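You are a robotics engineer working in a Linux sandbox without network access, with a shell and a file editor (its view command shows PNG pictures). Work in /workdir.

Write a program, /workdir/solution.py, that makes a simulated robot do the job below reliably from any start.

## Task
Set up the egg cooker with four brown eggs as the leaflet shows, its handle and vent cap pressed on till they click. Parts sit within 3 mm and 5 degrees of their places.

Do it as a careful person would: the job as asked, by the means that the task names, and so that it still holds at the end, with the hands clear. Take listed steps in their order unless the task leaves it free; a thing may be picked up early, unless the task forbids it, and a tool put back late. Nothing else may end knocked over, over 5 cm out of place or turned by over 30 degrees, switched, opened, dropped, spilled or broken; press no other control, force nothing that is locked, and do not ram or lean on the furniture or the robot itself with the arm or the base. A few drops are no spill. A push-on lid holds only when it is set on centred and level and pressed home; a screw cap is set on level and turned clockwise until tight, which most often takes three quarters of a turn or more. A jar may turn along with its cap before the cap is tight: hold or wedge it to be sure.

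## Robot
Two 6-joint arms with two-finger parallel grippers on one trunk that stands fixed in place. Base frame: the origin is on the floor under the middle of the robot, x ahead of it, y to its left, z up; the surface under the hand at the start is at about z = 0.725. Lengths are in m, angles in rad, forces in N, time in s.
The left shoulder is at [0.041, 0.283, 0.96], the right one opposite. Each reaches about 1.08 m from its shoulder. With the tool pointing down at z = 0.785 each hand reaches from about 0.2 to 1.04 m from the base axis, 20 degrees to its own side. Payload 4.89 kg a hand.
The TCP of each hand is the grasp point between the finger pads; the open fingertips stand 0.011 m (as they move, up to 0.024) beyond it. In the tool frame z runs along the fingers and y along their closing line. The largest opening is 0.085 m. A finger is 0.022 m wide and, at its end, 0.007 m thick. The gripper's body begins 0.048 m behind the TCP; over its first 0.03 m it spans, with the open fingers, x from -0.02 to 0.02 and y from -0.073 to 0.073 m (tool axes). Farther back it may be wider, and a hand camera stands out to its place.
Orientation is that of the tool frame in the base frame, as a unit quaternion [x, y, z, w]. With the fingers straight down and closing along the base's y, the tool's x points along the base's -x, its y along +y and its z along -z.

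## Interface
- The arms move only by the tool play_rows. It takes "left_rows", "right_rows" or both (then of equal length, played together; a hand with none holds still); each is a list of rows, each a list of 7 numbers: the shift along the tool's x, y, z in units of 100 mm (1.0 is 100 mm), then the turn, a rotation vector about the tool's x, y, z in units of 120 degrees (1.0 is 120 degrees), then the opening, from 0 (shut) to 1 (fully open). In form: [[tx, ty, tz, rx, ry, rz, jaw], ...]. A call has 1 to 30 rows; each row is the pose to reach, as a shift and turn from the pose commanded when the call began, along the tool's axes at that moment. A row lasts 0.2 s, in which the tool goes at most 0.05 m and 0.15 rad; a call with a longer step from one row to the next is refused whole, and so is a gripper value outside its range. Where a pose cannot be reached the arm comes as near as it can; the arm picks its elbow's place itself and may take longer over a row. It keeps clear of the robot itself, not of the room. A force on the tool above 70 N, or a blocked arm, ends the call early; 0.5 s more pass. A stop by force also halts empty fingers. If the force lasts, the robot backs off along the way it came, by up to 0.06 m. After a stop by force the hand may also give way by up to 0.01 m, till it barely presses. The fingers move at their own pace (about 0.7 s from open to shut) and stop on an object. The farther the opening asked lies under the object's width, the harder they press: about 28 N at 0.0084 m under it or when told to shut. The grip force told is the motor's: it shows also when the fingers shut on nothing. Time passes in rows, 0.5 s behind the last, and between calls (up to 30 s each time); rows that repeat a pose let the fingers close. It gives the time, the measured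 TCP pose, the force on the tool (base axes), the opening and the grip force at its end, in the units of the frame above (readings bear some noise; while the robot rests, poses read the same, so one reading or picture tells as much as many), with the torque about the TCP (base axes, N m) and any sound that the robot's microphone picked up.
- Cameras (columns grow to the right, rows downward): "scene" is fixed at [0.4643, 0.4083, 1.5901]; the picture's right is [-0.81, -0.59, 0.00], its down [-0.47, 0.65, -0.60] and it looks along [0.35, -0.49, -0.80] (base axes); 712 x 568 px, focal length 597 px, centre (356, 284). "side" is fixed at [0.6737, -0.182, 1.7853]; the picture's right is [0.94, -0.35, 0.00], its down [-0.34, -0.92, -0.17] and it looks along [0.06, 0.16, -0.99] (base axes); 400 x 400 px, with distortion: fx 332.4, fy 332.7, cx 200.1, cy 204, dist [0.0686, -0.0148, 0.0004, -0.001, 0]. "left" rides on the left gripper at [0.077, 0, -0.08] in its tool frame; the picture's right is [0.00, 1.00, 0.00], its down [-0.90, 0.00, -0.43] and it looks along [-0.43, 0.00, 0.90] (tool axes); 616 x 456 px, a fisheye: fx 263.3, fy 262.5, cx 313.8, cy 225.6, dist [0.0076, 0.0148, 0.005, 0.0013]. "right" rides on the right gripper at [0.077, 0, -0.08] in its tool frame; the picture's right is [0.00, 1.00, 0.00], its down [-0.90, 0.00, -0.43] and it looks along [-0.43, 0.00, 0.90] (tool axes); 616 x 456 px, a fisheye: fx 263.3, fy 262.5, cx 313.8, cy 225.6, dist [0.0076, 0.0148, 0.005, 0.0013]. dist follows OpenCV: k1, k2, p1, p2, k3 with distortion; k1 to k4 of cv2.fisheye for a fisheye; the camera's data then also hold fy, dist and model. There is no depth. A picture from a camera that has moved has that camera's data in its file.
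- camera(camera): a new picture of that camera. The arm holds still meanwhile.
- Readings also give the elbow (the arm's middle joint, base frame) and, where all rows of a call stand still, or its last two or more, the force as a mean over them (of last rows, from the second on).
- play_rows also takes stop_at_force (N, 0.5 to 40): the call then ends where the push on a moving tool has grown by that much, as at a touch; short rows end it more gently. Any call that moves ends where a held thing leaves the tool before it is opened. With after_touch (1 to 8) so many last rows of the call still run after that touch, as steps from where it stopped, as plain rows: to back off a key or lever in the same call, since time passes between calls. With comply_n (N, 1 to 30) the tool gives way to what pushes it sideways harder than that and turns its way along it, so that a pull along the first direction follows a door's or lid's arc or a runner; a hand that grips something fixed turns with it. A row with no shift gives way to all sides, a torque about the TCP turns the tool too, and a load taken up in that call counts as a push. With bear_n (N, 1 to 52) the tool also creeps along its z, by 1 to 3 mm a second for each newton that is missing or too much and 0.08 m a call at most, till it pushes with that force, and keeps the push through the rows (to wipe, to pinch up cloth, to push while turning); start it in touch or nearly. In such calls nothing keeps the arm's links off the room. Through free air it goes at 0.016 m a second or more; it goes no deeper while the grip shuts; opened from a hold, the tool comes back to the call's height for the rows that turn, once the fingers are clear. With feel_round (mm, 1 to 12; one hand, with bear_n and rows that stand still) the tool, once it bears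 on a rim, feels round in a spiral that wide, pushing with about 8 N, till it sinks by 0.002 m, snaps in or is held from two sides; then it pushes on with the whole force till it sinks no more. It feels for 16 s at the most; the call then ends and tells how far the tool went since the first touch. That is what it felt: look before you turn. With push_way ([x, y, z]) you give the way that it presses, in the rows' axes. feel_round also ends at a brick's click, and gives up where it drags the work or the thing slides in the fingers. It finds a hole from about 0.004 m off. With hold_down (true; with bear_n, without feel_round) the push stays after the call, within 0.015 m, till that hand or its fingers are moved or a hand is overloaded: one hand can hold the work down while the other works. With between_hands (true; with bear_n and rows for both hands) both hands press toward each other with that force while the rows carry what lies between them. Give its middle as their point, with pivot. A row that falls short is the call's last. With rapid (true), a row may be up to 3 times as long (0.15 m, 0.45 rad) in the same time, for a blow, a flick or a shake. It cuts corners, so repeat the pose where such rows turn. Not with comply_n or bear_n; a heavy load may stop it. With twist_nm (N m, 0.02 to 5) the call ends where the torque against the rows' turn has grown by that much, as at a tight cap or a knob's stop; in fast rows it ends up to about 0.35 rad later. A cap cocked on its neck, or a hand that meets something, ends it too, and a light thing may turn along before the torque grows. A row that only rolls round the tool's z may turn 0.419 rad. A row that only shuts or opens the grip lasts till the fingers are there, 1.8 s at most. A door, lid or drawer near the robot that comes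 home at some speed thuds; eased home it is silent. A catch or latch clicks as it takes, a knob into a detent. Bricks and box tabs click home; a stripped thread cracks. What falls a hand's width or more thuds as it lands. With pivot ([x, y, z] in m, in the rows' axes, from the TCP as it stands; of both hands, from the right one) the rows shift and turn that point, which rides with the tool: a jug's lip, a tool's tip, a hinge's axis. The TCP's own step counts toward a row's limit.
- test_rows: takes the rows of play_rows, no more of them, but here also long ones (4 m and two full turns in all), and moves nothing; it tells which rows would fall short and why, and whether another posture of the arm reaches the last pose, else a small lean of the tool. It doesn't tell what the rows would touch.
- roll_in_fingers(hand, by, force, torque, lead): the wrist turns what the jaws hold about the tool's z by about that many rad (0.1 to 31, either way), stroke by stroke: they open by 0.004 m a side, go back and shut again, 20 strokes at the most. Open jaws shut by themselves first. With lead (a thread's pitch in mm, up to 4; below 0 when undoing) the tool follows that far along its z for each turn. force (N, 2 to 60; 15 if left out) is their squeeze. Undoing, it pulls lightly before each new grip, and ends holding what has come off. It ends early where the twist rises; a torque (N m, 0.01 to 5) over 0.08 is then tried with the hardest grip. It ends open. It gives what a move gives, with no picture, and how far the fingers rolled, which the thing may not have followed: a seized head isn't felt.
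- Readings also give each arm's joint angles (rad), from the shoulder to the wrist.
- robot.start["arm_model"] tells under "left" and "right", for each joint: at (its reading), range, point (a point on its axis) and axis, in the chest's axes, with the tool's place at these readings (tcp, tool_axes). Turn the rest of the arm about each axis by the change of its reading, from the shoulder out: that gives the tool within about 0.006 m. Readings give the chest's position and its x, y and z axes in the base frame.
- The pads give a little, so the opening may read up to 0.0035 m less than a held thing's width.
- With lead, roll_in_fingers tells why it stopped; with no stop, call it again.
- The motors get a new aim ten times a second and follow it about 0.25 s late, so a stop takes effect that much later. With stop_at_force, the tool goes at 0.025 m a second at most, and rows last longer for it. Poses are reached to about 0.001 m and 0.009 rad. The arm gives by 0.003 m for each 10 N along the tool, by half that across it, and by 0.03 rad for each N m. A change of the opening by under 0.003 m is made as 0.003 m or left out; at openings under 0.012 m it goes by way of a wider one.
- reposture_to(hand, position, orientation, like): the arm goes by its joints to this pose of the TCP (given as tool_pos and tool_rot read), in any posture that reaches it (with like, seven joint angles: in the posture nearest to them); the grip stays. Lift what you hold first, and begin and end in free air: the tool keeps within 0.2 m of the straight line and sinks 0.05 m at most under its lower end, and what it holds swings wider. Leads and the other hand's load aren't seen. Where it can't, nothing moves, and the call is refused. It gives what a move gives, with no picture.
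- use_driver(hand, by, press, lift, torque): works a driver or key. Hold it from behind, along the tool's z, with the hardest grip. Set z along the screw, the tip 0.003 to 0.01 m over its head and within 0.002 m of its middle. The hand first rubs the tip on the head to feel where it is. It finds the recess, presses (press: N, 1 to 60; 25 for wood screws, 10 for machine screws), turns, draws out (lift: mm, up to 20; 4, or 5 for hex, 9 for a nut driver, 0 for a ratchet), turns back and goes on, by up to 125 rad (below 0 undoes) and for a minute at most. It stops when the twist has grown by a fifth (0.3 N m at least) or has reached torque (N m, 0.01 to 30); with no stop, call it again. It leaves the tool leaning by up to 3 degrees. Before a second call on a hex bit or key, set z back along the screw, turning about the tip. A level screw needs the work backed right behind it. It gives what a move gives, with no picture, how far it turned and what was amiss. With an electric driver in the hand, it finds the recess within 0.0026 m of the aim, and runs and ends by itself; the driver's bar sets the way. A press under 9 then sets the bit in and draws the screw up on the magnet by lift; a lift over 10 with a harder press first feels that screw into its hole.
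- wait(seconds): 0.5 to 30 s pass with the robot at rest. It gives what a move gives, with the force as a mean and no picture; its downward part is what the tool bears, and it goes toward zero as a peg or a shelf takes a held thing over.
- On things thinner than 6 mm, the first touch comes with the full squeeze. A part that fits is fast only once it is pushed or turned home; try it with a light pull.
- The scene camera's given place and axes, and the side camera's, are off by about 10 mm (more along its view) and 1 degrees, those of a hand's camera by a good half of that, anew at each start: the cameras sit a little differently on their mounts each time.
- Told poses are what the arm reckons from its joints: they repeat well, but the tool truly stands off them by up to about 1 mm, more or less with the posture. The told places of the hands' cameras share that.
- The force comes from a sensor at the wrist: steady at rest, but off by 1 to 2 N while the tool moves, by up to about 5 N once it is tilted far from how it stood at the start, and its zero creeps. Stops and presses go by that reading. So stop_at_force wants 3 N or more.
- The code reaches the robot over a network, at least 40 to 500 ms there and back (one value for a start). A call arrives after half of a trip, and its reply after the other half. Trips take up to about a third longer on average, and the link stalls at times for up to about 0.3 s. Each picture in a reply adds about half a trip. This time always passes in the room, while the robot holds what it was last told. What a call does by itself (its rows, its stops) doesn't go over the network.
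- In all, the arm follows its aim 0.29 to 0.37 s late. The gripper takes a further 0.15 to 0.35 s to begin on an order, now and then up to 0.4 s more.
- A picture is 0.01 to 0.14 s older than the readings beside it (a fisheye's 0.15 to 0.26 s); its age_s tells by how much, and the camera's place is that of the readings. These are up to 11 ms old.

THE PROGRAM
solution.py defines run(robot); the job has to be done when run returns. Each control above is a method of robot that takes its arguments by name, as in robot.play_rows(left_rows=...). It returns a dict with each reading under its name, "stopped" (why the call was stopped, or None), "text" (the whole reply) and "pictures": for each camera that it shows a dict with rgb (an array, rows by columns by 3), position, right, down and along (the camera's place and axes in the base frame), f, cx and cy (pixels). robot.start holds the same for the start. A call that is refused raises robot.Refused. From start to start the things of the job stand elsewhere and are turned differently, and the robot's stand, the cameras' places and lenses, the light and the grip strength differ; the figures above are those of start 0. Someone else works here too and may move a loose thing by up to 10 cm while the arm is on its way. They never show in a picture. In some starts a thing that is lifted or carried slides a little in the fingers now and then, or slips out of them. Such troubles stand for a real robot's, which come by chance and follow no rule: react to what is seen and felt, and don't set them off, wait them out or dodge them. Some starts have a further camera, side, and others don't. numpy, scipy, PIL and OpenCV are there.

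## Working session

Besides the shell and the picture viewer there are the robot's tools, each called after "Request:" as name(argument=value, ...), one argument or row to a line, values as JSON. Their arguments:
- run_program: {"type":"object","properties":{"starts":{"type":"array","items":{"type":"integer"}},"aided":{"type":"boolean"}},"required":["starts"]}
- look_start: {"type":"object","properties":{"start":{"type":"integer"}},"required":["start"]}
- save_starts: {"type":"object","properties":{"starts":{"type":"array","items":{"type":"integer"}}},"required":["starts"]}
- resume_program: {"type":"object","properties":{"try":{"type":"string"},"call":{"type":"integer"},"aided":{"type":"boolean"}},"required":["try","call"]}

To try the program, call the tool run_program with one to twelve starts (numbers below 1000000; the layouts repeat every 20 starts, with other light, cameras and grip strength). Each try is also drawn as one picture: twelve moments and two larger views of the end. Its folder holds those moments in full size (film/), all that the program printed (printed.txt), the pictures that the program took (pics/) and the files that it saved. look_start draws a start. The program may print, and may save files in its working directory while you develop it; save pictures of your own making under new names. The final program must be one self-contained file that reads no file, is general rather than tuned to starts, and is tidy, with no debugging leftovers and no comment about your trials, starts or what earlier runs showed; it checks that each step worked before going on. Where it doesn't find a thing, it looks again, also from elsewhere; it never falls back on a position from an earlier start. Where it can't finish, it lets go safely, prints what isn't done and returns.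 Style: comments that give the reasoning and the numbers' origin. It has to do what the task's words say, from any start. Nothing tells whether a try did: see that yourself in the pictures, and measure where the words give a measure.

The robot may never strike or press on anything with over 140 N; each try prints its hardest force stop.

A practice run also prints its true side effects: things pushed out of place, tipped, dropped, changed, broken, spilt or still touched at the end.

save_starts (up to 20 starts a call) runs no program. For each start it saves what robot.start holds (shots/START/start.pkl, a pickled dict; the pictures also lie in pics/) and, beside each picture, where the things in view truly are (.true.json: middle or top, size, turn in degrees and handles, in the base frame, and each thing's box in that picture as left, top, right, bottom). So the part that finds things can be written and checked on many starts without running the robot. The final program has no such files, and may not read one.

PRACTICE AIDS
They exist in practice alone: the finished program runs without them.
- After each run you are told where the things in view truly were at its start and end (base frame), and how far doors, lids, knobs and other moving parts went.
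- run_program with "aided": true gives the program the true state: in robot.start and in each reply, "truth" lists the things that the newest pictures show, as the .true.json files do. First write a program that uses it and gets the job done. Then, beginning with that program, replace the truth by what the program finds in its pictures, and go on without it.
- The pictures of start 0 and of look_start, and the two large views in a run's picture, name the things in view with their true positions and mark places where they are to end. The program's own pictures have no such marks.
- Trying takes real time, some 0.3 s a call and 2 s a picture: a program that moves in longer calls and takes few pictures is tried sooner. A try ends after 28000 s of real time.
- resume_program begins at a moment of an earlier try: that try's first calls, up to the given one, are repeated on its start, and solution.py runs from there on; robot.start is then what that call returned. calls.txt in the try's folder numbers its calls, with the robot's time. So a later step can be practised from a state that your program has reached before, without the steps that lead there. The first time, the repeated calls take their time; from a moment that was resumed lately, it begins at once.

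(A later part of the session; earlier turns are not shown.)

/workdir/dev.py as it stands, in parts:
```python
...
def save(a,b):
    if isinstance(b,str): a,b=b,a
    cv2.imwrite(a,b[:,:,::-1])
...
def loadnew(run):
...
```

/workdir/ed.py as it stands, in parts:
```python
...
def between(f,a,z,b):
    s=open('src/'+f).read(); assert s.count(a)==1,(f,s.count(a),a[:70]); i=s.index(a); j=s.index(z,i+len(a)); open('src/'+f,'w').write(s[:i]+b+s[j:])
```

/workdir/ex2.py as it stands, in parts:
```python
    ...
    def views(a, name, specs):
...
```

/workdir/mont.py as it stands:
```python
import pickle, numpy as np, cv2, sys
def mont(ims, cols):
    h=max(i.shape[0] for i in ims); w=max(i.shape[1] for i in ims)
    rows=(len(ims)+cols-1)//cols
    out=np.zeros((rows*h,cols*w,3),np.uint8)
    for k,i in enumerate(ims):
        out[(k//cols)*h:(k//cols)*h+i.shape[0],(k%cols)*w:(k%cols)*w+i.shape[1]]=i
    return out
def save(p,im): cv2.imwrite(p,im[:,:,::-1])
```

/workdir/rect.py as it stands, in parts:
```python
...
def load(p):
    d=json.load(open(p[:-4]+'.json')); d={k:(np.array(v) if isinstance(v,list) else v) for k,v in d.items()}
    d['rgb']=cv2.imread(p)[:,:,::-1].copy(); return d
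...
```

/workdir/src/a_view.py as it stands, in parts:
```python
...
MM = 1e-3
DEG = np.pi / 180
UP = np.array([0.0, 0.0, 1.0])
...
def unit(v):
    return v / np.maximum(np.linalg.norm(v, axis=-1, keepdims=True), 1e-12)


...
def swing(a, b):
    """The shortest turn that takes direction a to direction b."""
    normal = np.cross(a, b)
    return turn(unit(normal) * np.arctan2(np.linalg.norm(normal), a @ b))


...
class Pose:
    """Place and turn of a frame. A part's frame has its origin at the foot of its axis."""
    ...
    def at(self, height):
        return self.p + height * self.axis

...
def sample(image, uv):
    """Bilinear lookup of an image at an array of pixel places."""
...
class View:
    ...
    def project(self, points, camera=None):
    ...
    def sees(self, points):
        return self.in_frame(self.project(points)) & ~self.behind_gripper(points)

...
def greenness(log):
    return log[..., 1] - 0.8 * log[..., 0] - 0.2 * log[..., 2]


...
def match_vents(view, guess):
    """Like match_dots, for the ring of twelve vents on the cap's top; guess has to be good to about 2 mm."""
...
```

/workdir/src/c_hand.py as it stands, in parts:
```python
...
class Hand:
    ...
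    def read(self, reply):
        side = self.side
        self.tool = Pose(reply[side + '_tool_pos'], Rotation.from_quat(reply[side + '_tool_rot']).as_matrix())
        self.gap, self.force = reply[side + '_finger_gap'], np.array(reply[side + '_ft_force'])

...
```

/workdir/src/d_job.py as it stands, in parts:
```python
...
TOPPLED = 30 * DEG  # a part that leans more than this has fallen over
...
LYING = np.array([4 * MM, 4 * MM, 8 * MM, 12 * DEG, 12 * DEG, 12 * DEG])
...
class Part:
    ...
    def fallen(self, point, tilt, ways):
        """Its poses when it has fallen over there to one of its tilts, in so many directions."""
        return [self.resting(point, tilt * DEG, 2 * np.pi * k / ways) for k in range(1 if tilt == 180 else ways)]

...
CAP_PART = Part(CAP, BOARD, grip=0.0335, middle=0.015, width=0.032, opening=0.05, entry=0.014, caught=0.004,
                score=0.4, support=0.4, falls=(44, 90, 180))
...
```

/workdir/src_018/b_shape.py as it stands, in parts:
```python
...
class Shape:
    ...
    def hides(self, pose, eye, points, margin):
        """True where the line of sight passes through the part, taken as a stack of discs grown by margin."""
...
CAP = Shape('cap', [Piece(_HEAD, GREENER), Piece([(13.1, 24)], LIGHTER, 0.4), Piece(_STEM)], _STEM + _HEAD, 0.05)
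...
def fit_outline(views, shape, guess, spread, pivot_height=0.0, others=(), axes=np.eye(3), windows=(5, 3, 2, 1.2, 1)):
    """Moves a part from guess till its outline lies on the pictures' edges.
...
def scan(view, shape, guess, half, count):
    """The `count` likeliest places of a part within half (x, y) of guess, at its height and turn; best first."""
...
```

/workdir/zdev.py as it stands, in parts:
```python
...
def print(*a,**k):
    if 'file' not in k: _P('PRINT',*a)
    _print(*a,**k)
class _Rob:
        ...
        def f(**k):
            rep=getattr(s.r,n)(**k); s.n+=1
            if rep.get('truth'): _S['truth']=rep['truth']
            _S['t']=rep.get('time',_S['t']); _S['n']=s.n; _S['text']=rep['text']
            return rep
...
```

```bash
cd /workdir; cat t41.py; cat zdrop.py; cat zdev.py; cat dev.py; cat vw.py; cat rep.sh rr.sh; cat ed.py
```

```text
exec(open('dev.py').read())
cases=[]
for run in sorted(glob.glob('runs/01[78]*')+glob.glob('runs/02[0-2]*')):
    last=None
    for m in re.finditer(r'FALLEN (cap) \[(\d+), (\d+), (\d+)\] sup',open(run+'/trace.txt').read()):
        ids=[int(m.group(k)) for k in (2,3,4)]; L=pickle.load(open(run+'/log.pkl','rb')); t=tr(L[ids[1]],'steam vent cap')
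        if not t or np.hypot(*(np.array(t['centre'])-L[ids[1]]['p'])[:2])>0.06 or (last is not None and np.linalg.norm(np.array(t['centre'])-last)<0.003): continue
        last=np.array(t['centre']); cases.append((run,ids,t))
def mirrored(pose,h): return pose@Pose([0,0,2*h],np.diag([1.,-1,-1]))
out=[]
for run,ids,t in cases:
    V=loadnew(run); views=[V[i] for i in ids]; part=CAP_PART
    f=see_fallen(part,views,np.array(t['centre']))
    if f is None: print(run,ids,None); continue
    g=fit_outline(views,CAP,mirrored(f.pose,0.0165),LYING,part.middle,windows=(6,4,2,1.2,1))
    d=lambda f:f"{f.support:.2f}/{f.closeness:.2f} t{f.pose.tilt/DEG:.0f} e{np.linalg.norm(f.pose.at(.012)-t['centre'])*1e3:.1f} v"+''.join(f"{unit(v.camera.p-f.pose.at(.024))@f.pose.axis:+.1f}{'Y' if match_vents(v,f.pose) else 'n'} " for v in views)
    print(run[5:],t['tilt'],'|',d(f),'|',d(g)); out.append((run,ids,t,f.pose.p,f.pose.R))
pickle.dump(out,open('capcases.pkl','wb'))

# ======== experiment: let a part fall on purpose, to try the ways back
_sd=Job.set_down; _done=set()
def _sd2(j,h,target,refresh):
    n=h.load.part.name
    g=np.random.default_rng(int(abs(j.left.robot.start['left_tool_pos'][0]*1e4+j.left.robot.start['right_tool_pos'][1]*1e5))+len(n)+7*ord(n[0]))
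    if n in _DROP and n not in _done and (n!='egg' or len(j.filled)>=int(g.integers(0,4))):
        _done.add(n); p=h.aim.p; way=(j.base.p-p)*[1,1,0]; L=np.linalg.norm(way)
        if n in ('rack','lid'):
            q=p+way*g.uniform(0.15,0.6) if n=='lid' else p+way*g.uniform(0.35,0.95); h.move(q,step=0.03)
        else:
            q=p+unit(way)*g.uniform(0.25,1)*(L-0.13)+[g.uniform(-0.01,0.03),0,0]
            if n=='egg': q[2]-=0.03
            h.move(q,pointing_down(g.uniform(-1.5,1.5),g.uniform(-0.5,0.5)),step=0.03)
        _P('DROP',n,_f(q*1e3,0))
        h.let_go(h.load.part.opening); h.move(R=pointing_down())
        raise Setback('dropped on purpose')
    return _sd(j,h,target,refresh)
Job.set_down=_sd2
_DROP=('rack','lid','cap')


# ======== development shim: logs only; the truth is never used for control
import pickle as _pk, traceback as _tb, time as _tm
_T=open('trace.txt','w'); _LOG=[]; _S={'truth':None,'t':0}
_N={'egg':'brown egg','base':'egg cooker base','handle':'rack handle','cap':'steam vent cap','lid':'dome lid','rack':'egg rack'}
def _P(*a): print(f"{_S['t']:6.1f}",*a,file=_T); _T.flush()
def _f(v,n=1): return '['+' '.join(f'{x:.{n}f}' for x in np.ravel(v))+']'
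def _ps(p): return 'None' if p is None else f'{_f(p.p*1e3)} lean{_f(p.axis[:2]/DEG)} yaw {p.yaw/DEG:.1f}' if p.tilt<0.3 else f'{_f(p.p*1e3)} tilt {p.tilt/DEG:.1f} to {bearing(p.axis)/DEG:.1f}'
def _tr(name,p):
    if not _S['truth'] or p is None: return ''
    T=[t for t in _S['truth'] if t['name']==_N[name]]
    if not T: return ''
    t=min(T,key=lambda t:np.linalg.norm(np.array(t['centre'])-p.p)); h={'egg':57.2,'base':64,'handle':68,'cap':24,'lid':106,'rack':24}[name]*MM/2
    return f"| err{_f((p.at(h)-t['centre'])*1e3)} ttilt {t['tilt']} tyaw {t['yaw']+90:.0f}"
_print=print
def print(*a,**k):
    if 'file' not in k: _P('PRINT',*a)
    _print(*a,**k)
class _Rob:
    def __init__(s,r): s.r=r; s.start=r.start; s.Refused=r.Refused; s.n=0
    def __getattr__(s,n):
        def f(**k):
            rep=getattr(s.r,n)(**k); s.n+=1
            if rep.get('truth'): _S['truth']=rep['truth']
            _S['t']=rep.get('time',_S['t']); _S['n']=s.n; _S['text']=rep['text']
            return rep
        return f
def _wrap(o,n,after,before=None):
    f=o[n] if isinstance(o,dict) else o.__dict__[n]; st=isinstance(f,staticmethod); f=f.__func__ if st else f
    def g(*a,**k):
        if before: before(*a,**k)
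        try: r=f(*a,**k)
        except Setback:
            if n=='play': after('SLIP',*a,**k)
            raise
        after(r,*a,**k); return r
    if isinstance(o,dict): o[n]=g
    else: setattr(o,n,staticmethod(g) if st else g)
def _look(v,h):
    v.n=len(_LOG); _LOG.append(dict(tag=_S.get('tag',''),side=h.side,pic=v.picture,p=v.tool.p,R=v.tool.R,mount=(h.mount.p,h.mount.R),truth=_S['truth'],gap=h.gap)); _P(f'  look #{v.n} call {_S["n"]}',h.side,_f(v.tool.p*1e3),f'yaw {h.yaw/DEG:.0f}')
_wrap(Hand,'look',_look)
def _pl(h,rows,**o): _S['aim']=h.aim@Pose(np.array(rows[-1][:3])*0.1)
def _play(r,h,rows,**o):
    x=[l[:110] for l in _S['text'].split('\n') if l.startswith('heard') or 'feel' in l or 'felt' in l or 'out of reach' in l]
    _P('    play',h.side[0],len(rows),_f(h.tool.p*1e3),'e',_f((h.tool.p-_S['aim'].p)*1e3),'F',_f(h.force),f'gap {h.gap*1e3:.1f}',o or '',r if r=='SLIP' else 'STOP' if r else '',x or '')
_wrap(Hand,'play',_play,_pl)
G=globals()
_wrap(G,'fit_outline',lambda r,v,s,g,*a,**k:_S.get('quiet') or _P('    fit',s.name,[w.n for w in v],f'sup {r.support:.2f} seen {r.seen:.2f}',_ps(r.pose),_tr(s.name,r.pose)))
def _q(*a,**k): _S['quiet']=True
def _sf(r,part,v,p): _S['quiet']=False; _P('  FALLEN',part.name,[w.n for w in v],r and (f'sup {r.support:.2f} close {r.closeness:.2f} '+_ps(r.pose)+_tr(part.name,r.pose)))
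_wrap(G,'see_fallen',_sf,_q)
def _fc(r,j,v,part): _S['quiet']=False; _P('  FCAND',v.n,*[_f(p.at(part.middle)[:2]*1e3,0) for p in r[:5]])
_wrap(Job,'fallen_candidates',_fc,_q)
_wrap(G,'clearest_spot',lambda r,v,m:_P('  SPOT',v.n,_f(r*1e3,0)))
_wrap(Hand,'can_reach',lambda r,h,*g:r or _P('    noreach',_f(g[-1].p*1e3,0),f'yaw {tool_yaw(g[-1].R)/DEG:.0f} lean {180-g[-1].tilt/DEG:.0f}'))
_wrap(Job,'close_in',lambda r,j,h,part,pose,R:_P('  GRIPPED',part.name,f'lean {h.load.lean/DEG:.0f}'),lambda j,h,part,pose,R:_P('  CLOSE_IN',part.name,f'yaw {tool_yaw(R)/DEG:.0f} lean {180-Pose(UP,R).tilt/DEG:.0f}',f'clear {j.clearance(part.grasp(pose,R).tool,part.grasp(pose,R).opening)*1e3:.0f}'))
_wrap(G,'fit_dots',lambda r,v,m,s:_P('    dots',v.n,m and len(m[1]),_ps(r),_tr('rack' if m and m[1][0,2]<0.01 else 'cap',r)))
_wrap(G,'scan',lambda r,v,s,*a:_S.get('quiet') or _P('    scan',s.name,v.n,*[f'{_f(p.p[:2]*1e3,0)}{c:.2f}' for p,c in r[:5]]))
_wrap(G,'calibrate',lambda r,v,m,k:_P('  calib',r and (_f((r[0].p-m.p)*1e3),_ps(r[1]),_tr('rack',r[1]))))
_wrap(G,'button_azimuth',lambda r,v,b:_P('  button',r and f'{wrap(r-np.pi)/DEG:.1f}',_tr('base',b)))
_wrap(Job,'check_hold',lambda r,j,h:_P('  HOLD',h.load.part.name,_ps(h.load.held),_tr(h.load.part.name,h.carried)))
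_wrap(Job,'see_egg',lambda r,j,h,k:_P('  EGG',k,r and f'tilt {r.tilt/DEG:.1f}',_tr('egg',r)))
_wrap(Job,'lid_is_down',lambda r,j,h:_P('  LID',r))
_wrap(Job,'rack_errors',lambda r,j,h:_P('  RACKERR',_f(np.array(r)/[MM,MM,DEG,DEG])))
def _st(n):
    def b(j,*a): _S['tag']=n; _P('STEP',n,a,'call',_S.get('n'))
    return b
for _n in ('put_rack','put_handle','put_egg','true_up_rack','put_lid','put_cap'): _wrap(Job,_n,lambda *a:None,_st(_n))
_run=run
def run(robot):
    try: _run(_Rob(robot))
    except Exception: _P('CRASH',_tb.format_exc()); _print(_tb.format_exc()[-600:])
    finally:
        _P('END cpu',round(_tm.process_time()),'calls',_S.get('n'))
        for e in _LOG: e['pic']=dict(e['pic'],rgb=cv2.imencode('.png',e['pic']['rgb'])[1] if _KEEP else None)
        _pk.dump(_LOG,open('log.pkl','wb'))
_KEEP=False
import glob,pickle,os,time,sys
for f in sorted(glob.glob('src/[a-e]_*.py')): exec(compile(open(f).read(),f,'exec'))
from mont import mont
def save(a,b):
    if isinstance(b,str): a,b=b,a
    cv2.imwrite(a,b[:,:,::-1])
np.set_printoptions(precision=2,suppress=True,linewidth=200)
c,s=np.cos(np.radians(25.7)),np.sin(np.radians(25.7))
NOM=Pose([0.077,0,-0.08],np.array([[0,1,0],[-c,0,-s],[-s,0,c]]).T)
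def mkview(e,mount):
    v=View(e['pic'],Pose(e['p'],camera_axes(e['pic'])@NOM.R.T),mount,e['gap']); v.e=e; return v
def tr(e,name,near=None):
    T=[t for t in e['truth'] if t['name']==name]
    if not T: return None
    near=e['p'] if near is None else near
    return min(T,key=lambda t:np.linalg.norm(np.array(t['centre'])-near))
def tpose(t):
    return Pose([*t['centre'][:2],(t['foot_top_z'][0]+t['centre'][2]-t['size'][2]/2)/2],turn(UP*np.radians(t['yaw']+90)))
def loadrun(run,verbose=False):
    L=pickle.load(open(run+'/log.pkl','rb')); f=run+'/cal.pkl'
    if os.path.exists(f) and not verbose: M={k:Pose(*v) for k,v in pickle.load(open(f,'rb')).items()}
    else:
        M={}
        for side in ('left','right'):
            E=[e for e in L if e['tag']=='egg rack' and e['side']==side and e['p'][2]<0.9][:3]
            if len(E)<3: continue
            t=tpose(tr(E[0],'egg rack')); t.p[2]=0.733 if side=='left' else 0.775
            t0=time.time(); V=[mkview(e,NOM) for e in E]; r=calibrate(V,NOM,t)
            if r is None: print(run,side,'FAILED',[m and len(m[1]) for m in [match_dots(v,t,0.04,8) for v in V]]); continue
            M[side]=r[0]
            if verbose:
                V=[mkview(e,r[0]) for e in E]
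                P=[fit_dots(v,match_dots(v,r[1],0.02,7),np.array([.01,.01,.01,.1,.1,.1])) for v in V]
                print(run[5:],side,(r[0].p-NOM.p)*1e3,Rotation.from_matrix(r[0].R@NOM.R.T).as_rotvec()/DEG,'rack',(r[1].p-t.p)*1e3,round((r[1].yaw-t.yaw)/DEG,1),'views',np.abs([(p.p-r[1].p)*1e3 for p in P]).max(0),round(max(p.tilt for p in P)/DEG,2),round(time.time()-t0,1))
        pickle.dump({k:(v.p,v.R) for k,v in M.items()},open(f,'wb'))
    return [mkview(e,M[e['side']]) for e in L if e['side'] in M]
RUNS=sorted(glob.glob('runs/00[89]*'))
import re
from PIL import Image
def loadnew(run):
    L=pickle.load(open(run+'/log.pkl','rb')); V=[]
    F=sorted([f for f in glob.glob(run+'/pics/*.png') if '/000_' not in f],key=lambda f:int(os.path.basename(f).split('_')[0]))
    assert len(F)==len(L),(len(F),len(L))
    class Lazy:
        def __len__(s): return len(L)
        def __getitem__(s,i):
            e=L[i]; f=F[i]
            v=View(dict(e['pic'],rgb=np.array(Image.open(f).convert('RGB'))),Pose(e['p'],e['R']),Pose(*e['mount']),e['gap']); v.e=e; v.n=i; return v
    z=Lazy(); z.L=L; return z
# vw.py run:i,j,k ... : montage of a run's pictures
exec(open('dev.py').read())
ims=[]
for a in sys.argv[1:]:
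    r,ids=a.split(':'); V=loadnew('runs/'+r)
    for i in ids.split(','):
        im=V[int(i)].picture['rgb'].copy(); im=cv2.resize(im[:,40:-40],None,fx=0.75,fy=0.75,interpolation=cv2.INTER_AREA); cv2.putText(im,r[4:]+' '+i,(5,15),0,0.5,(255,255,0)); ims.append(im)
save('v/a.png',mont(ims,min(len(ims),3)))
#!/bin/bash
# rep.sh run-glob pattern
for r in runs/$1*; do echo "== ${r#runs/}"; grep -E "$2" $r/trace.txt | sed -E 's/ +/ /g; s/lean\[-?0.0 -?0.0\] //' | cut -c1-${3:-130}; done
#!/bin/bash
# rr.sh run from-regex to-regex [max]
sed -n "/$2/,/$3/p" runs/$1/trace.txt | grep -E 'FALLEN .*sup|CLOSE_IN|GRIPPED|STOP|PRINT|SPOT|FCAND|SLIP|noreach|EGG|bear_n' | grep -v 'fallen over' | sed -E 's/ +/ /g; s/\{.*\}//; s/ tyaw.*//; s/ close [0-9.]+ \[[^]]*\]//' | cut -c1-120 | head -${4:-60}
def sub(f,a,b):
    s=open('src/'+f).read(); assert s.count(a)==1,(f,s.count(a),a[:70]); open('src/'+f,'w').write(s.replace(a,b))
def between(f,a,z,b):
    s=open('src/'+f).read(); assert s.count(a)==1,(f,s.count(a),a[:70]); i=s.index(a); j=s.index(z,i+len(a)); open('src/'+f,'w').write(s[:i]+b+s[j:])
```

```bash
cd /workdir; time python3 t41.py 2>&1 | cut -c1-200
```

```text
018_start1 180 | 0.79/0.59 t178 e0.3 v-0.9n -0.9n -0.9n  | 0.83/0.60 t2 e7.3 v+0.9n +0.9n +0.8n 
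018_start1 90 | 0.70/0.54 t94 e1.3 v-0.4n -0.6n -0.4n  | 0.67/0.49 t89 e7.6 v+0.3n +0.5n +0.3n 
018_start1 44 | 0.78/0.56 t44 e1.0 v+0.7Y +0.4n +0.2n  | 0.71/0.53 t135 e8.4 v-0.7n -0.5n -0.3n 
018_start2 90 | 0.74/0.55 t94 e1.5 v-0.3n -0.5n -0.5n  | 0.62/0.47 t87 e7.7 v+0.2n +0.4n +0.4n 
018_start2 44 | 0.86/0.71 t45 e1.3 v+0.9Y +0.9Y +0.8Y  | 0.78/0.63 t134 e7.6 v-0.9n -0.9n -0.8n 
018_start2 45 | 0.87/0.69 t45 e1.5 v+0.9Y +0.9Y +0.8Y  | 0.77/0.62 t135 e7.9 v-0.9n -1.0n -0.9n 
018_start3 90 | 0.66/0.53 t90 e1.2 v+0.2n -0.2n -0.5n  | 0.63/0.50 t89 e8.2 v-0.3n +0.1n +0.4n 
018_start3 45 | 0.85/0.67 t45 e1.1 v+0.7Y +0.4n +0.3n  | 0.76/0.56 t136 e8.0 v-0.7n -0.5n -0.4n 
020_start61 0 | 0.81/0.64 t176 e7.4 v-0.9n -0.9n -0.9n  | 0.85/0.70 t0 e0.6 v+0.9Y +0.9Y +0.9Y 
020_start61 90 | 0.76/0.58 t90 e0.4 v-0.2n +0.2n +0.4n  | 0.62/0.45 t90 e9.1 v+0.1n -0.3n -0.5n 
020_start61 90 | 0.73/0.57 t90 e0.8 v-0.2n +0.2n +0.4n  | 0.62/0.44 t91 e8.7 v+0.1n -0.3n -0.5n 
020_start61 90 | 0.75/0.59 t90 e0.4 v-0.2n +0.2n +0.4n  | 0.58/0.42 t90 e9.8 v+0.1n -0.3n -0.5n 
020_start65 90 | 0.73/0.55 t89 e0.7 v+0.3n +0.4n +0.2n  | 0.66/0.45 t93 e8.6 v-0.5n -0.5n -0.3n 
020_start65 90 | 0.75/0.57 t90 e0.6 v+0.3n +0.4n +0.2n  | 0.69/0.49 t94 e8.4 v-0.5n -0.5n -0.3n 
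020_start65 90 | 0.74/0.52 t90 e0.8 v+0.3n +0.4n +0.2n  | 0.65/0.45 t92 e8.3 v-0.5n -0.5n -0.3n 
021_start5 180 | 0.85/0.67 t179 e1.2 v-0.9n -0.9n -0.9n  | 0.86/0.69 t3 e7.9 v+0.9n +0.9n +0.9n 
021_start5 90 | 0.68/0.50 t92 e1.0 v+0.0n -0.3n -0.5n  | 0.72/0.53 t89 e7.6 v-0.2n +0.2n +0.4n 
022_start6 90 | 0.72/0.51 t93 e7.5 v-0.2n -0.5n -0.5n  | 0.67/0.46 t89 e1.4 v+0.0n +0.3n +0.4n 
022_start7 127 | 0.75/0.54 t53 e7.2 v+0.9n +0.6n +0.3n  | 0.78/0.57 t127 e0.9 v-0.9n -0.7n -0.4n 
022_start8 44 | 0.86/0.72 t44 e0.9 v+0.5n +0.7n +0.9Y  | 0.82/0.62 t134 e8.3 v-0.6n -0.8n -0.9n 
real	3m28.582s
user	3m27.648s
sys	0m0.520s
```

```bash
cd /workdir; cat > t42.py <<'EOF'
exec(open('dev.py').read())
C=pickle.load(open('capcases.pkl','rb'))
ims=[]
for k in (1,3,6,9,12,16,17,18):
    run,ids,t,p,R=C[k]; V=loadnew(run)
    for i in ids:
        v=V[i]; uv=v.project(np.array(t['centre'])); x,y=np.round(uv).astype(int)
        im=np.pad(v.picture['rgb'],((50,50),(50,50),(0,0)))[y+50-40:y+50+40,x+50-40:x+50+40]
        im=cv2.resize(im,None,fx=2.4,fy=2.4,interpolation=cv2.INTER_CUBIC); cv2.putText(im,f'{run[6:8]}_{run[14:]} {t["tilt"]}',(3,12),0,0.45,(255,255,0)); ims.append(im)
save('v/a.png',mont(ims,6))
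EOF
python3 t42.py
```

```text
(no output)
```

View /workdir/v/a.png

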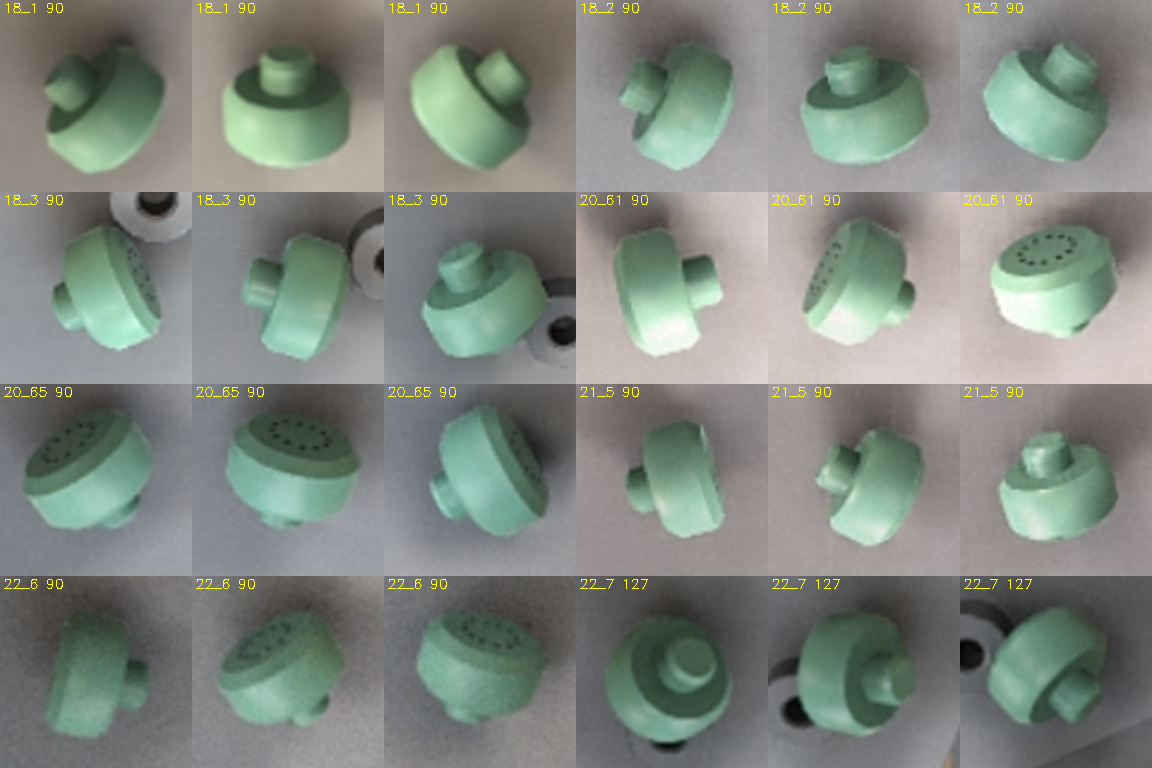

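```bash
cd /workdir; cat > t43.py <<'EOF'
exec(open('dev.py').read())
C=pickle.load(open('capcases.pkl','rb'))
def mirrored(pose,h): return pose@Pose([0,0,2*h],np.diag([1.,-1,-1]))
def overlap(view,pose):
    eye=view.camera.p; mid=pose.at(0.015); ahead=unit(mid-eye)
    ticks=np.arange(-26,26.1,0.7)*MM
    grid=Pose(mid,swing(UP,ahead))(np.stack([*np.meshgrid(ticks,ticks),np.zeros((len(ticks),)*2)],-1).reshape(-1,3))
    grid=grid[view.sees(grid)]
    inside=CAP.hides(pose,eye,eye+2*(grid-eye),0)
    g=greenness(sample(view.log,view.project(grid)))
    a,b=np.median(g[inside]),np.median(g[~inside])
    return np.mean((g>(a+b)/2)!=inside)*len(grid)*0.49, a-b
out=[]
for run,ids,t,p,R in C:
    V=loadnew(run); views=[V[i] for i in ids]; f=Pose(p,R)
    g=fit_outline(views,CAP,mirrored(f,0.0165),LYING,0.015,windows=(6,4,2,1.2,1)).pose
    if np.linalg.norm(f.at(.012)-t['centre'])>0.004: f,g=g,f
    o=np.array([[overlap(v,q) for v in views] for q in (f,g)])
    print(run[5:],t['tilt'],'true',o[0,:,0].round(),'mirror',o[1,:,0].round(),'contrast',o[0,:,1])
    out.append((run,ids,t,f.p,f.R,g.p,g.R))
pickle.dump(out,open('capcases2.pkl','wb'))
EOF
python3 t43.py
```

```text
018_start1 180 true [41. 34. 21.] mirror [25. 20. 23.] contrast [0.21 0.2  0.26]
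018_start1 90 true [46. 35. 34.] mirror [122.  76. 132.] contrast [0.24 0.24 0.23]
018_start1 44 true [34. 35. 53.] mirror [ 49. 109. 163.] contrast [0.25 0.25 0.24]
018_start2 90 true [51. 29. 39.] mirror [155.  91. 117.] contrast [0.22 0.23 0.24]
018_start2 44 true [39. 35. 20.] mirror [32. 29. 29.] contrast [0.24 0.24 0.25]
018_start2 45 true [33. 39. 21.] mirror [24. 32. 18.] contrast [0.24 0.24 0.24]
018_start3 90 true [ 74. 109.  45.] mirror [180. 201. 103.] contrast [0.22 0.23 0.24]
018_start3 45 true [38. 33. 50.] mirror [ 46. 102. 157.] contrast [0.24 0.24 0.25]
020_start61 0 true [58. 59. 58.] mirror [53. 52. 68.] contrast [0.18 0.11 0.21]
020_start61 90 true [197. 128. 113.] mirror [300. 251. 184.] contrast [0.23 0.22 0.24]
020_start61 90 true [184. 134. 121.] mirror [315. 244. 183.] contrast [0.23 0.22 0.24]
020_start61 90 true [189. 128. 123.] mirror [314. 246. 184.] contrast [0.23 0.21 0.24]
020_start65 90 true [45. 32. 65.] mirror [126. 106. 167.] contrast [0.21 0.21 0.24]
020_start65 90 true [55. 35. 82.] mirror [123.  96. 165.] contrast [0.21 0.21 0.24]
020_start65 90 true [57. 33. 66.] mirror [129. 108. 173.] contrast [0.21 0.21 0.24]
021_start5 180 true [16. 20. 20.] mirror [22. 29. 21.] contrast [0.24 0.22 0.25]
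021_start5 90 true [79. 72. 55.] mirror [171. 177. 107.] contrast [0.24 0.23 0.24]
022_start6 90 true [101.  44.  27.] mirror [175. 125. 113.] contrast [0.23 0.23 0.24]
022_start7 127 true [44. 42. 67.] mirror [ 60.  53. 122.] contrast [0.24 0.24 0.24]
022_start8 44 true [51. 71. 74.] mirror [80. 86. 73.] contrast [0.23 0.19 0.16]
```

```bash
cd /workdir; cp -r src src_022; cat > e12.py <<'EOF'
from ed import *
between('d_job.py','def see_fallen(part, views, point):','def clearest_spot','''def cap_misfit(view, pose):
    """How much a picture speaks against the cap lying that way round, in square mm of its silhouette.

    Its edges fit nearly as well with the ends swapped. From the side its green stem tells, from the ends its vents.
    """
    eye, middle, ticks = view.camera.p, pose.at(CAP_PART.middle), np.arange(-26, 27) * MM
    grid = Pose(middle, swing(UP, unit(middle - eye)))([(x, y, 0) for x, y in product(ticks, ticks)])
    grid = grid[view.sees(grid)]
    inside = CAP.hides(pose, eye, 2 * grid - eye, 0)
    if inside.all() or not inside.any():
        return 0
    green = greenness(sample(view.log, view.project(grid)))
    misfit = np.count_nonzero((green > (np.median(green[inside]) + np.median(green[~inside])) / 2) != inside)
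    if unit(eye - middle) @ pose.axis > 0.75:  # the vents show up to about 45 degrees off the axis
        misfit += -60 if match_vents(view, pose) else 60  # as much as the stem's silhouette
    return misfit


def see_fallen(part, views, point):
    """The best fit of a part that has fallen within 45 mm of point, or None."""
    refine = partial(fit_outline, views, part.shape, spread=LYING, pivot_height=part.middle, windows=(6, 4, 2, 1.2, 1))
    fits = []
    for tilt in part.falls + part.propped:
        hits = [scan(views[1], part.shape, guess, (0.045, 0.045), 1)[0] for guess in part.fallen(point, tilt, 24)]
        best = np.argsort([-score for _, score in hits])[:3]
        for k in np.union1d(best, (best + 12) % len(hits)):  # the two ends look much alike, so both ways are tried
            fits.append(refine(fit_outline(views[1:2], part.shape, hits[k][0], LYING / 2, part.middle,
                                           windows=(5, 3)).pose))
    fits = [fit for fit in fits if fit.support > 0.55 and fit.seen > 0.35 and (fit.pose.tilt > TOPPLED or part.propped)]
    best = max(fits, key=lambda fit: fit.closeness, default=None)
    if best and part is CAP_PART:
        swapped = refine(best.pose @ Pose(33 * MM * UP, np.diag([1, -1, -1])))  # turned over about its head's middle
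        best = min(best, swapped, key=lambda fit: sum(cap_misfit(view, fit.pose) for view in views))
    return best


''')
EOF
python3 e12.py; cat > t44.py <<'EOF'
exec(open('dev.py').read())
C=pickle.load(open('capcases2.pkl','rb'))
for run,ids,t,p,R,p2,R2 in C:
    V=loadnew(run); views=[V[i] for i in ids]
    print(run[5:],t['tilt'],[sum(cap_misfit(v,q) for v in views) for q in (Pose(p,R),Pose(p2,R2))])
for k in (0,8,16,17,18):
    run,ids,t=C[k][:3]; V=loadnew(run); views=[V[i] for i in ids]; f=see_fallen(CAP_PART,views,np.array(t['centre']))
    print(run[5:],t['tilt'],round(f.pose.tilt/DEG),round(np.linalg.norm(f.pose.at(.012)-t['centre'])*1e3,1))
EOF
python3 t44.py
```

```text
018_start1 180 [np.int64(83), np.int64(253)]
018_start1 90 [np.int64(117), np.int64(330)]
018_start1 44 [np.int64(125), np.int64(336)]
018_start2 90 [np.int64(122), np.int64(369)]
018_start2 44 [np.int64(-94), np.int64(83)]
018_start2 45 [np.int64(-89), np.int64(78)]
018_start3 90 [np.int64(226), np.int64(490)]
018_start3 45 [np.int64(126), np.int64(307)]
020_start61 0 [np.int64(-12), np.int64(154)]
020_start61 90 [np.int64(436), np.int64(731)]
020_start61 90 [np.int64(426), np.int64(743)]
020_start61 90 [np.int64(434), np.int64(746)]
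020_start65 90 [np.int64(137), np.int64(391)]
020_start65 90 [np.int64(173), np.int64(371)]
020_start65 90 [np.int64(164), np.int64(395)]
021_start5 180 [np.int64(55), np.int64(248)]
021_start5 90 [np.int64(207), np.int64(448)]
022_start6 90 [np.int64(160), np.int64(411)]
022_start7 127 [np.int64(158), np.int64(294)]
022_start8 44 [np.int64(192), np.int64(226)]
018_start1 180 178 0.3
020_start61 0 0 0.6
021_start5 90 92 1.0
022_start6 90 89 1.4
022_start7 127 127 0.9
```

```bash
cd /workdir; cat > e13.py <<'EOF'
from ed import *
between('d_job.py','''    eye, middle, ticks = view.camera.p, pose.at(CAP_PART.middle)''','def see_fallen','''    eye, middle, ticks = view.camera.p, pose.at(CAP_PART.middle), np.arange(-26, 27) * MM
    facing = unit(eye - middle) @ pose.axis
    if facing > 0.5 and match_vents(view, pose):
        return -1000
    grid = Pose(middle, swing(UP, unit(middle - eye)))([(x, y, 0) for x, y in product(ticks, ticks)])
    grid = grid[view.sees(grid)]
    inside = CAP.hides(pose, eye, 2 * grid - eye, 0)
    if inside.all() or not inside.any():
        return 0
    green = greenness(sample(view.log, view.project(grid)))
    is_green = green > (np.median(green[inside]) + np.median(green[~inside])) / 2
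    # Vents show up to about 40 degrees off the axis; missing ones weigh as much as the stem's silhouette.
    return np.count_nonzero(is_green != inside) + 60 * (facing > 0.75)


''')
EOF
python3 e13.py; python3 t44.py | tr -d '()' | sed 's/np.int64//g' | head -20 | paste - - ; sed -i "s/^_DROP=.*/_DROP=('cap','handle')/" zdrop.py; ./mk.sh zdev.py zdrop.py
```

```text
018_start1 180 [83, 253]	018_start1 90 [117, 330]
018_start1 44 [-913, 336]	018_start2 90 [122, 369]
018_start2 44 [-3000, 83]	018_start2 45 [-3000, 78]
018_start3 90 [226, 490]	018_start3 45 [-910, 307]
020_start61 0 [-3000, 154]	020_start61 90 [436, 731]
020_start61 90 [426, 743]	020_start61 90 [434, 746]
020_start65 90 [137, 391]	020_start65 90 [173, 371]
020_start65 90 [164, 395]	021_start5 180 [55, 248]
021_start5 90 [207, 448]	022_start6 90 [160, 411]
022_start7 127 [158, 294]	022_start8 44 [-825, 226]
1643 solution.py
```

Request:
run_program(
  starts=[6,7,5,9,10,11],
  aided=true,
)

```text
start 6: the program ran to its end; ended at 566 s after 336 calls; force stops 0; side effects: none; picture: runs/023_start6/film.png
truly, at the start (base frame, m): egg cooker base middle [0.784, -0.067, 0.757], turned -84.0 degrees; egg rack middle [0.874, 0.178, 0.745], turned -104.0 degrees; brown egg middle [0.699, 0.272, 0.767], turned -104.0 degrees; brown egg middle [0.772, 0.253, 0.767], turned -104.0 degrees; brown egg middle [0.68, 0.2, 0.767], turned -104.0 degrees; brown egg middle [0.753, 0.181, 0.767], turned -104.0 degrees; dome lid middle [0.82, -0.33, 0.786], turned -75.0 degrees; rack handle middle [0.655, -0.311, 0.769], turned -75.0 degrees; steam vent cap middle [0.683, -0.418, 0.745], turned -75.0 degrees; grey prep board middle [0.762, -0.345, 0.735], turned -75.0 degrees; white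 prep board middle [0.803, 0.207, 0.741], turned -104.0 degrees; yellow beaker middle [0.885, -0.55, 0.769], turned -90.0 degrees
truly, at the end (base frame, m): egg cooker base middle [0.765, -0.066, 0.757], turned -83.0 degrees; egg rack middle [0.765, -0.065, 0.787], turned -83.0 degrees; brown egg middle [0.8, -0.093, 0.809], turned -143.0 degrees; brown egg middle [0.73, -0.038, 0.809], turned -139.0 degrees; brown egg middle [0.738, -0.101, 0.809], turned -50.0 degrees; brown egg middle [0.793, -0.03, 0.809], turned -52.0 degrees; dome lid middle [0.766, -0.066, 0.834], turned -75.0 degrees; rack handle middle [0.765, -0.065, 0.823], turned -88.0 degrees; steam vent cap middle [0.766, -0.066, 0.891], turned 65.0 degrees; grey prep board middle [0.762, -0.345, 0.735], turned -75.0 degrees; white prep board middle [0.803, 0.207, 0.741], turned -104.0 degrees; yellow beaker middle [0.885, -0.55, 0.769], turned -90.0 degrees
handle into the rack: dropped on purpose
vent cap onto the lid: dropped on purpose
The cap has fallen over.
The egg cooker is set up.

start 7: the program ran to its end; ended at 630 s after 266 calls; force stops 0; side effects: none; picture: runs/023_start7/film.png
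truly, at the start (base frame, m): egg cooker base middle [0.827, -0.039, 0.757], turned -92.0 degrees; egg rack middle [0.88, 0.176, 0.745], turned -96.0 degrees; brown egg middle [0.694, 0.245, 0.767], turned -96.0 degrees; brown egg middle [0.768, 0.237, 0.767], turned -96.0 degrees; brown egg middle [0.685, 0.171, 0.767], turned -96.0 degrees; brown egg middle [0.76, 0.162, 0.767], turned -96.0 degrees; dome lid middle [0.868, -0.313, 0.786], turned -107.0 degrees; rack handle middle [0.737, -0.211, 0.769], turned -107.0 degrees; steam vent cap middle [0.705, -0.316, 0.745], turned -107.0 degrees; grey prep board middle [0.81, -0.296, 0.735], turned -107.0 degrees; white prep board middle [0.806, 0.195, 0.741], turned -96.0 degrees; yellow beaker middle [0.885, -0.55, 0.769], turned -90.0 degrees; green beaker middle [0.98, -0.505, 0.769], turned -90.0 degrees
truly, at the end (base frame, m): egg cooker base middle [0.79, -0.04, 0.757], turned -91.0 degrees; egg rack middle [0.789, -0.04, 0.787], turned -92.0 degrees; brown egg middle [0.694, 0.245, 0.767], turned -96.0 degrees; brown egg middle [0.768, 0.237, 0.767], turned -96.0 degrees; brown egg middle [0.685, 0.171, 0.767], turned -96.0 degrees; brown egg middle [0.76, 0.162, 0.767], turned -96.0 degrees; dome lid middle [0.868, -0.313, 0.786], turned -107.0 degrees; rack handle middle [0.763, -0.142, 0.733], turned 53.0 degrees; steam vent cap middle [0.705, -0.316, 0.745], turned -107.0 degrees; grey prep board middle [0.81, -0.296, 0.735], turned -107.0 degrees; white prep board middle [0.806, 0.195, 0.741], turned -96.0 degrees; yellow beaker middle [0.885, -0.55, 0.769], turned -90.0 degrees
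handle into the rack: dropped on purpose
The handle has fallen over.
handle into the rack: the handle is no longer where it was seen
The handle has fallen over.
handle into the rack: the fingers shut at 15 mm, which is not the width of the handle
The handle has fallen over.
handle into the rack: a finger touched something beside the handle
The handle has fallen over.
handle into the rack: the handle is no longer where it was seen
The handle has fallen over.
handle into the rack: the hand touched something on its way down
The handle has fallen over.
handle into the rack: the hand touched something on its way down
The handle has fallen over.
handle into the rack: the hand touched something on its way down
Stopped: too many setbacks. Not done: handle into the rack, egg 1 into its cup, egg 2 into its cup, egg 3 into its cup, egg 4 into its cup, eggs checked, rack centred, lid onto the base, vent cap onto the lid

start 5: the program ran to its end; ended at 943 s after 493 calls; force stops 0; side effects: none; picture: runs/023_start5/film.png
truly, at the start (base frame, m): egg cooker base middle [0.841, -0.039, 0.757], turned -79.0 degrees; egg rack middle [0.875, 0.198, 0.745], turned -95.0 degrees; brown egg middle [0.688, 0.263, 0.767], turned -95.0 degrees; brown egg middle [0.763, 0.256, 0.767], turned -95.0 degrees; brown egg middle [0.681, 0.189, 0.767], turned -95.0 degrees; brown egg middle [0.756, 0.182, 0.767], turned -95.0 degrees; dome lid middle [0.811, -0.303, 0.786], turned -94.0 degrees; rack handle middle [0.66, -0.232, 0.769], turned -94.0 degrees; steam vent cap middle [0.653, -0.341, 0.745], turned -94.0 degrees; grey prep board middle [0.751, -0.298, 0.735], turned -94.0 degrees; white prep board middle [0.802, 0.215, 0.741], turned -95.0 degrees
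truly, at the end (base frame, m): egg cooker base middle [0.784, -0.042, 0.757], turned -82.0 degrees; egg rack middle [0.785, -0.042, 0.787], turned -81.0 degrees; brown egg middle [0.811, -0.006, 0.809], turned -41.0 degrees; brown egg middle [0.821, -0.068, 0.809], turned -131.0 degrees; brown egg middle [0.759, -0.078, 0.809], turned -41.0 degrees; brown egg middle [0.749, -0.016, 0.809], turned -131.0 degrees; dome lid middle [0.785, -0.042, 0.834], turned -95.0 degrees; rack handle middle [0.785, -0.042, 0.823], turned -12.0 degrees; steam vent cap middle [0.785, -0.042, 0.891], turned 145.0 degrees; grey prep board middle [0.751, -0.298, 0.735], turned -94.0 degrees; white prep board middle [0.802, 0.215, 0.741], turned -95.0 degrees; yellow beaker middle [0.885, -0.55, 0.769], turned -90.0 degrees
handle into the rack: dropped on purpose
The handle has fallen over.
handle into the rack: the handle slipped out of the fingers
The handle has fallen over.
vent cap onto the lid: dropped on purpose
The cap has fallen over.
The cap has fallen over.
The egg cooker is set up.

start 9: the program ran to its end; ended at 676 s after 315 calls; force stops 0; side effects: none; picture: runs/023_start9/film.png
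truly, at the start (base frame, m): egg cooker base middle [0.782, -0.05, 0.757], turned -99.0 degrees; egg rack middle [0.839, 0.18, 0.745], turned -86.0 degrees; brown egg middle [0.644, 0.213, 0.767], turned -86.0 degrees; brown egg middle [0.719, 0.219, 0.767], turned -86.0 degrees; brown egg middle [0.649, 0.139, 0.767], turned -86.0 degrees; brown egg middle [0.724, 0.144, 0.767], turned -86.0 degrees; dome lid middle [0.875, -0.328, 0.786], turned -92.0 degrees; rack handle middle [0.722, -0.263, 0.769], turned -92.0 degrees; steam vent cap middle [0.719, -0.373, 0.745], turned -92.0 degrees; white prep board middle [0.764, 0.185, 0.741], turned -86.0 degrees; grey prep board middle [0.815, -0.326, 0.735], turned -92.0 degrees
truly, at the end (base frame, m): egg cooker base middle [0.786, -0.049, 0.757], turned -96.0 degrees; egg rack middle [0.786, -0.049, 0.787], turned -97.0 degrees; brown egg middle [0.644, 0.213, 0.767], turned -86.0 degrees; brown egg middle [0.719, 0.219, 0.767], turned -86.0 degrees; brown egg middle [0.649, 0.139, 0.767], turned -86.0 degrees; brown egg middle [0.724, 0.144, 0.767], turned -86.0 degrees; dome lid middle [0.875, -0.328, 0.786], turned -92.0 degrees; rack handle middle [0.755, -0.162, 0.733], turned 10.0 degrees; steam vent cap middle [0.719, -0.373, 0.745], turned -92.0 degrees; white prep board middle [0.764, 0.185, 0.741], turned -86.0 degrees; grey prep board middle [0.815, -0.326, 0.735], turned -92.0 degrees; yellow beaker middle [0.885, -0.55, 0.769], turned -90.0 degrees
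handle into the rack: dropped on purpose
The handle has fallen over.
handle into the rack: the fingers shut at 18 mm, which is not the width of the handle
The handle has fallen over.
handle into the rack: the handle is no longer where it was seen
The handle has fallen over.
handle into the rack: the hand touched something on its way down
The handle has fallen over.
handle into the rack: the hand touched something on its way down
The handle has fallen over.
handle into the rack: the hand touched something on its way down
The handle has fallen over.
handle into the rack: the handle is no longer where it was seen
The handle has fallen over.
handle into the rack: the handle is no longer where it was seen
Stopped: too many setbacks. Not done: handle into the rack, egg 1 into its cup, egg 2 into its cup, egg 3 into its cup, egg 4 into its cup, eggs checked, rack centred, lid onto the base, vent cap onto the lid

start 10: the program ran to its end; ended at 1378 s after 505 calls; force stops 0; side effects: none; picture: runs/023_start10/film.png
truly, at the start (base frame, m): egg cooker base middle [0.776, -0.037, 0.757], turned -68.0 degrees; egg rack middle [0.876, 0.234, 0.745], turned -83.0 degrees; brown egg middle [0.679, 0.256, 0.767], turned -83.0 degrees; brown egg middle [0.754, 0.266, 0.767], turned -83.0 degrees; brown egg middle [0.689, 0.182, 0.767], turned -83.0 degrees; brown egg middle [0.763, 0.191, 0.767], turned -83.0 degrees; dome lid middle [0.829, -0.281, 0.786], turned -85.0 degrees; rack handle middle [0.67, -0.235, 0.769], turned -85.0 degrees; steam vent cap middle [0.68, -0.345, 0.745], turned -85.0 degrees; white prep board middle [0.801, 0.234, 0.741], turned -83.0 degrees; grey prep board middle [0.77, -0.286, 0.735], turned -85.0 degrees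; yellow beaker middle [0.885, -0.55, 0.769], turned -90.0 degrees
truly, at the end (base frame, m): egg cooker base middle [0.776, -0.037, 0.757], turned -68.0 degrees; egg rack middle [0.776, -0.037, 0.787], turned -68.0 degrees; brown egg middle [0.679, 0.256, 0.767], turned -83.0 degrees; brown egg middle [0.754, 0.266, 0.767], turned -83.0 degrees; brown egg middle [0.689, 0.182, 0.767], turned -83.0 degrees; brown egg middle [0.763, 0.191, 0.767], turned -83.0 degrees; dome lid middle [0.829, -0.281, 0.786], turned -85.0 degrees; rack handle middle [0.727, -0.171, 0.738], turned -60.0 degrees; steam vent cap middle [0.68, -0.345, 0.745], turned -85.0 degrees; grey prep board middle [0.77, -0.286, 0.735], turned -85.0 degrees; white prep board middle [0.801, 0.234, 0.741], turned -83.0 degrees; yellow beaker middle [0.885, -0.55, 0.769], turned -90.0 degrees
handle into the rack: dropped on purpose
The handle has fallen over.
handle into the rack: there is no room to turn the handle
The handle has fallen over.
handle into the rack: there is no room to turn the handle
The handle has fallen over.
handle into the rack: there is no room to turn the handle
The handle has fallen over.
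handle into the rack: there is no room to turn the handle
The handle has fallen over.
handle into the rack: there is no room to turn the handle
The handle has fallen over.
handle into the rack: there is no room to turn the handle
The handle has fallen over.
handle into the rack: there is no room to turn the handle
Stopped: too many setbacks. Not done: handle into the rack, egg 1 into its cup, egg 2 into its cup, egg 3 into its cup, egg 4 into its cup, eggs checked, rack centred, lid onto the base, vent cap onto the lid

start 11: the program ran to its end; ended at 683 s after 271 calls; force stops 0; side effects: none; picture: runs/023_start11/film.png
truly, at the start (base frame, m): egg cooker base middle [0.788, -0.055, 0.757], turned -99.0 degrees; egg rack middle [0.884, 0.181, 0.745], turned -87.0 degrees; brown egg middle [0.689, 0.217, 0.767], turned -87.0 degrees; brown egg middle [0.763, 0.221, 0.767], turned -87.0 degrees; brown egg middle [0.693, 0.142, 0.767], turned -87.0 degrees; brown egg middle [0.768, 0.146, 0.767], turned -87.0 degrees; dome lid middle [0.836, -0.323, 0.786], turned -102.0 degrees; rack handle middle [0.696, -0.232, 0.769], turned -102.0 degrees; steam vent cap middle [0.674, -0.34, 0.745], turned -102.0 degrees; grey prep board middle [0.777, -0.311, 0.735], turned -102.0 degrees; yellow beaker middle [0.885, -0.55, 0.769], turned -90.0 degrees; white prep board middle [0.808, 0.186, 0.741], turned -87.0 degrees; green beaker middle [0.98, -0.505, 0.769], turned -90.0 degrees
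truly, at the end (base frame, m): egg cooker base middle [0.774, -0.055, 0.757], turned -99.0 degrees; egg rack middle [0.774, -0.055, 0.787], turned -99.0 degrees; brown egg middle [0.689, 0.217, 0.767], turned -87.0 degrees; brown egg middle [0.763, 0.221, 0.767], turned -87.0 degrees; brown egg middle [0.693, 0.142, 0.767], turned -87.0 degrees; brown egg middle [0.768, 0.146, 0.767], turned -87.0 degrees; dome lid middle [0.836, -0.323, 0.786], turned -102.0 degrees; rack handle middle [0.688, -0.184, 0.738], turned 45.0 degrees; steam vent cap middle [0.674, -0.34, 0.745], turned -102.0 degrees; grey prep board middle [0.777, -0.311, 0.735], turned -102.0 degrees; white prep board middle [0.808, 0.186, 0.741], turned -87.0 degrees; yellow beaker middle [0.885, -0.55, 0.769], turned -90.0 degrees
handle into the rack: dropped on purpose
The handle has fallen over.
handle into the rack: there is no room to turn the handle
The handle has fallen over.
handle into the rack: there is no room to turn the handle
The handle has fallen over.
handle into the rack: there is no room to turn the handle
The handle has fallen over.
handle into the rack: there is no room to turn the handle
The handle has fallen over.
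handle into the rack: there is no room to turn the handle
The handle has fallen over.
handle into the rack: there is no room to turn the handle
The handle has fallen over.
handle into the rack: there is no room to turn the handle
Stopped: too many setbacks. Not done: handle into the rack, egg 1 into its cup, egg 2 into its cup, egg 3 into its cup, egg 4 into its cup, eggs checked, rack centred, lid onto the base, vent cap onto the lid
```

```bash
cd /workdir; cat slips.py; ls runs | cut -c1-3 | uniq -c | tr '\n' ' '; grep -h -E "slipped|fallen over" runs/01[2-69]*/printed.txt runs/020*/printed.txt | sed -E 's/egg [0-9]/egg/' | sort | uniq -c
```

```text
import glob,re,sys
for r in sorted(glob.glob('runs/01*')+glob.glob('runs/0[2-9]*')):
    try: L=open(r+'/trace.txt').read().split('\n')
    except: continue
    for i,l in enumerate(L):
        if 'SLIP' in l:
            j=i
            while j>0 and not re.search(r'play . 1 ',L[j]): j-=1
            P=[x for x in L[j:i+1] if ' play ' in x]
            name=[x for x in L[i:i+3] if 'PRINT' in x]
            g=lambda x:[float(v) for v in re.search(r'\[([^\]]*)\]',x).group(1).split()]
            a,b=g(P[0]),g(P[-1])
            print(r[5:],name[0].split('PRINT')[1].split(':')[1][:16] if name else '', 'dt %.1f'%(float(l.split()[0])-float(L[j].split()[0])),'calls',len(P)-1,'dz %.0f dxy %.0f'%(b[2]-a[2],((b[0]-a[0])**2+(b[1]-a[1])**2)**.5))
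      1 002       2 003       2 004       1 005       1 006       2 007      10 008      12 009       2 010      12 011       8 012       1 013       6 014       1 015      12 016       3 017       3 018      12 019      12 020       4 021       4 022       6 023       8 The cap has fallen over.
      1 The egg has fallen over.
      9 egg into its cup: the egg slipped out of the fingers
      1 handle into the rack: the handle slipped out of the fingers
      8 lid onto the base: the lid slipped out of the fingers
      2 rack into the base: the rack slipped out of the fingers
      8 vent cap onto the lid: the cap slipped out of the fingers
```

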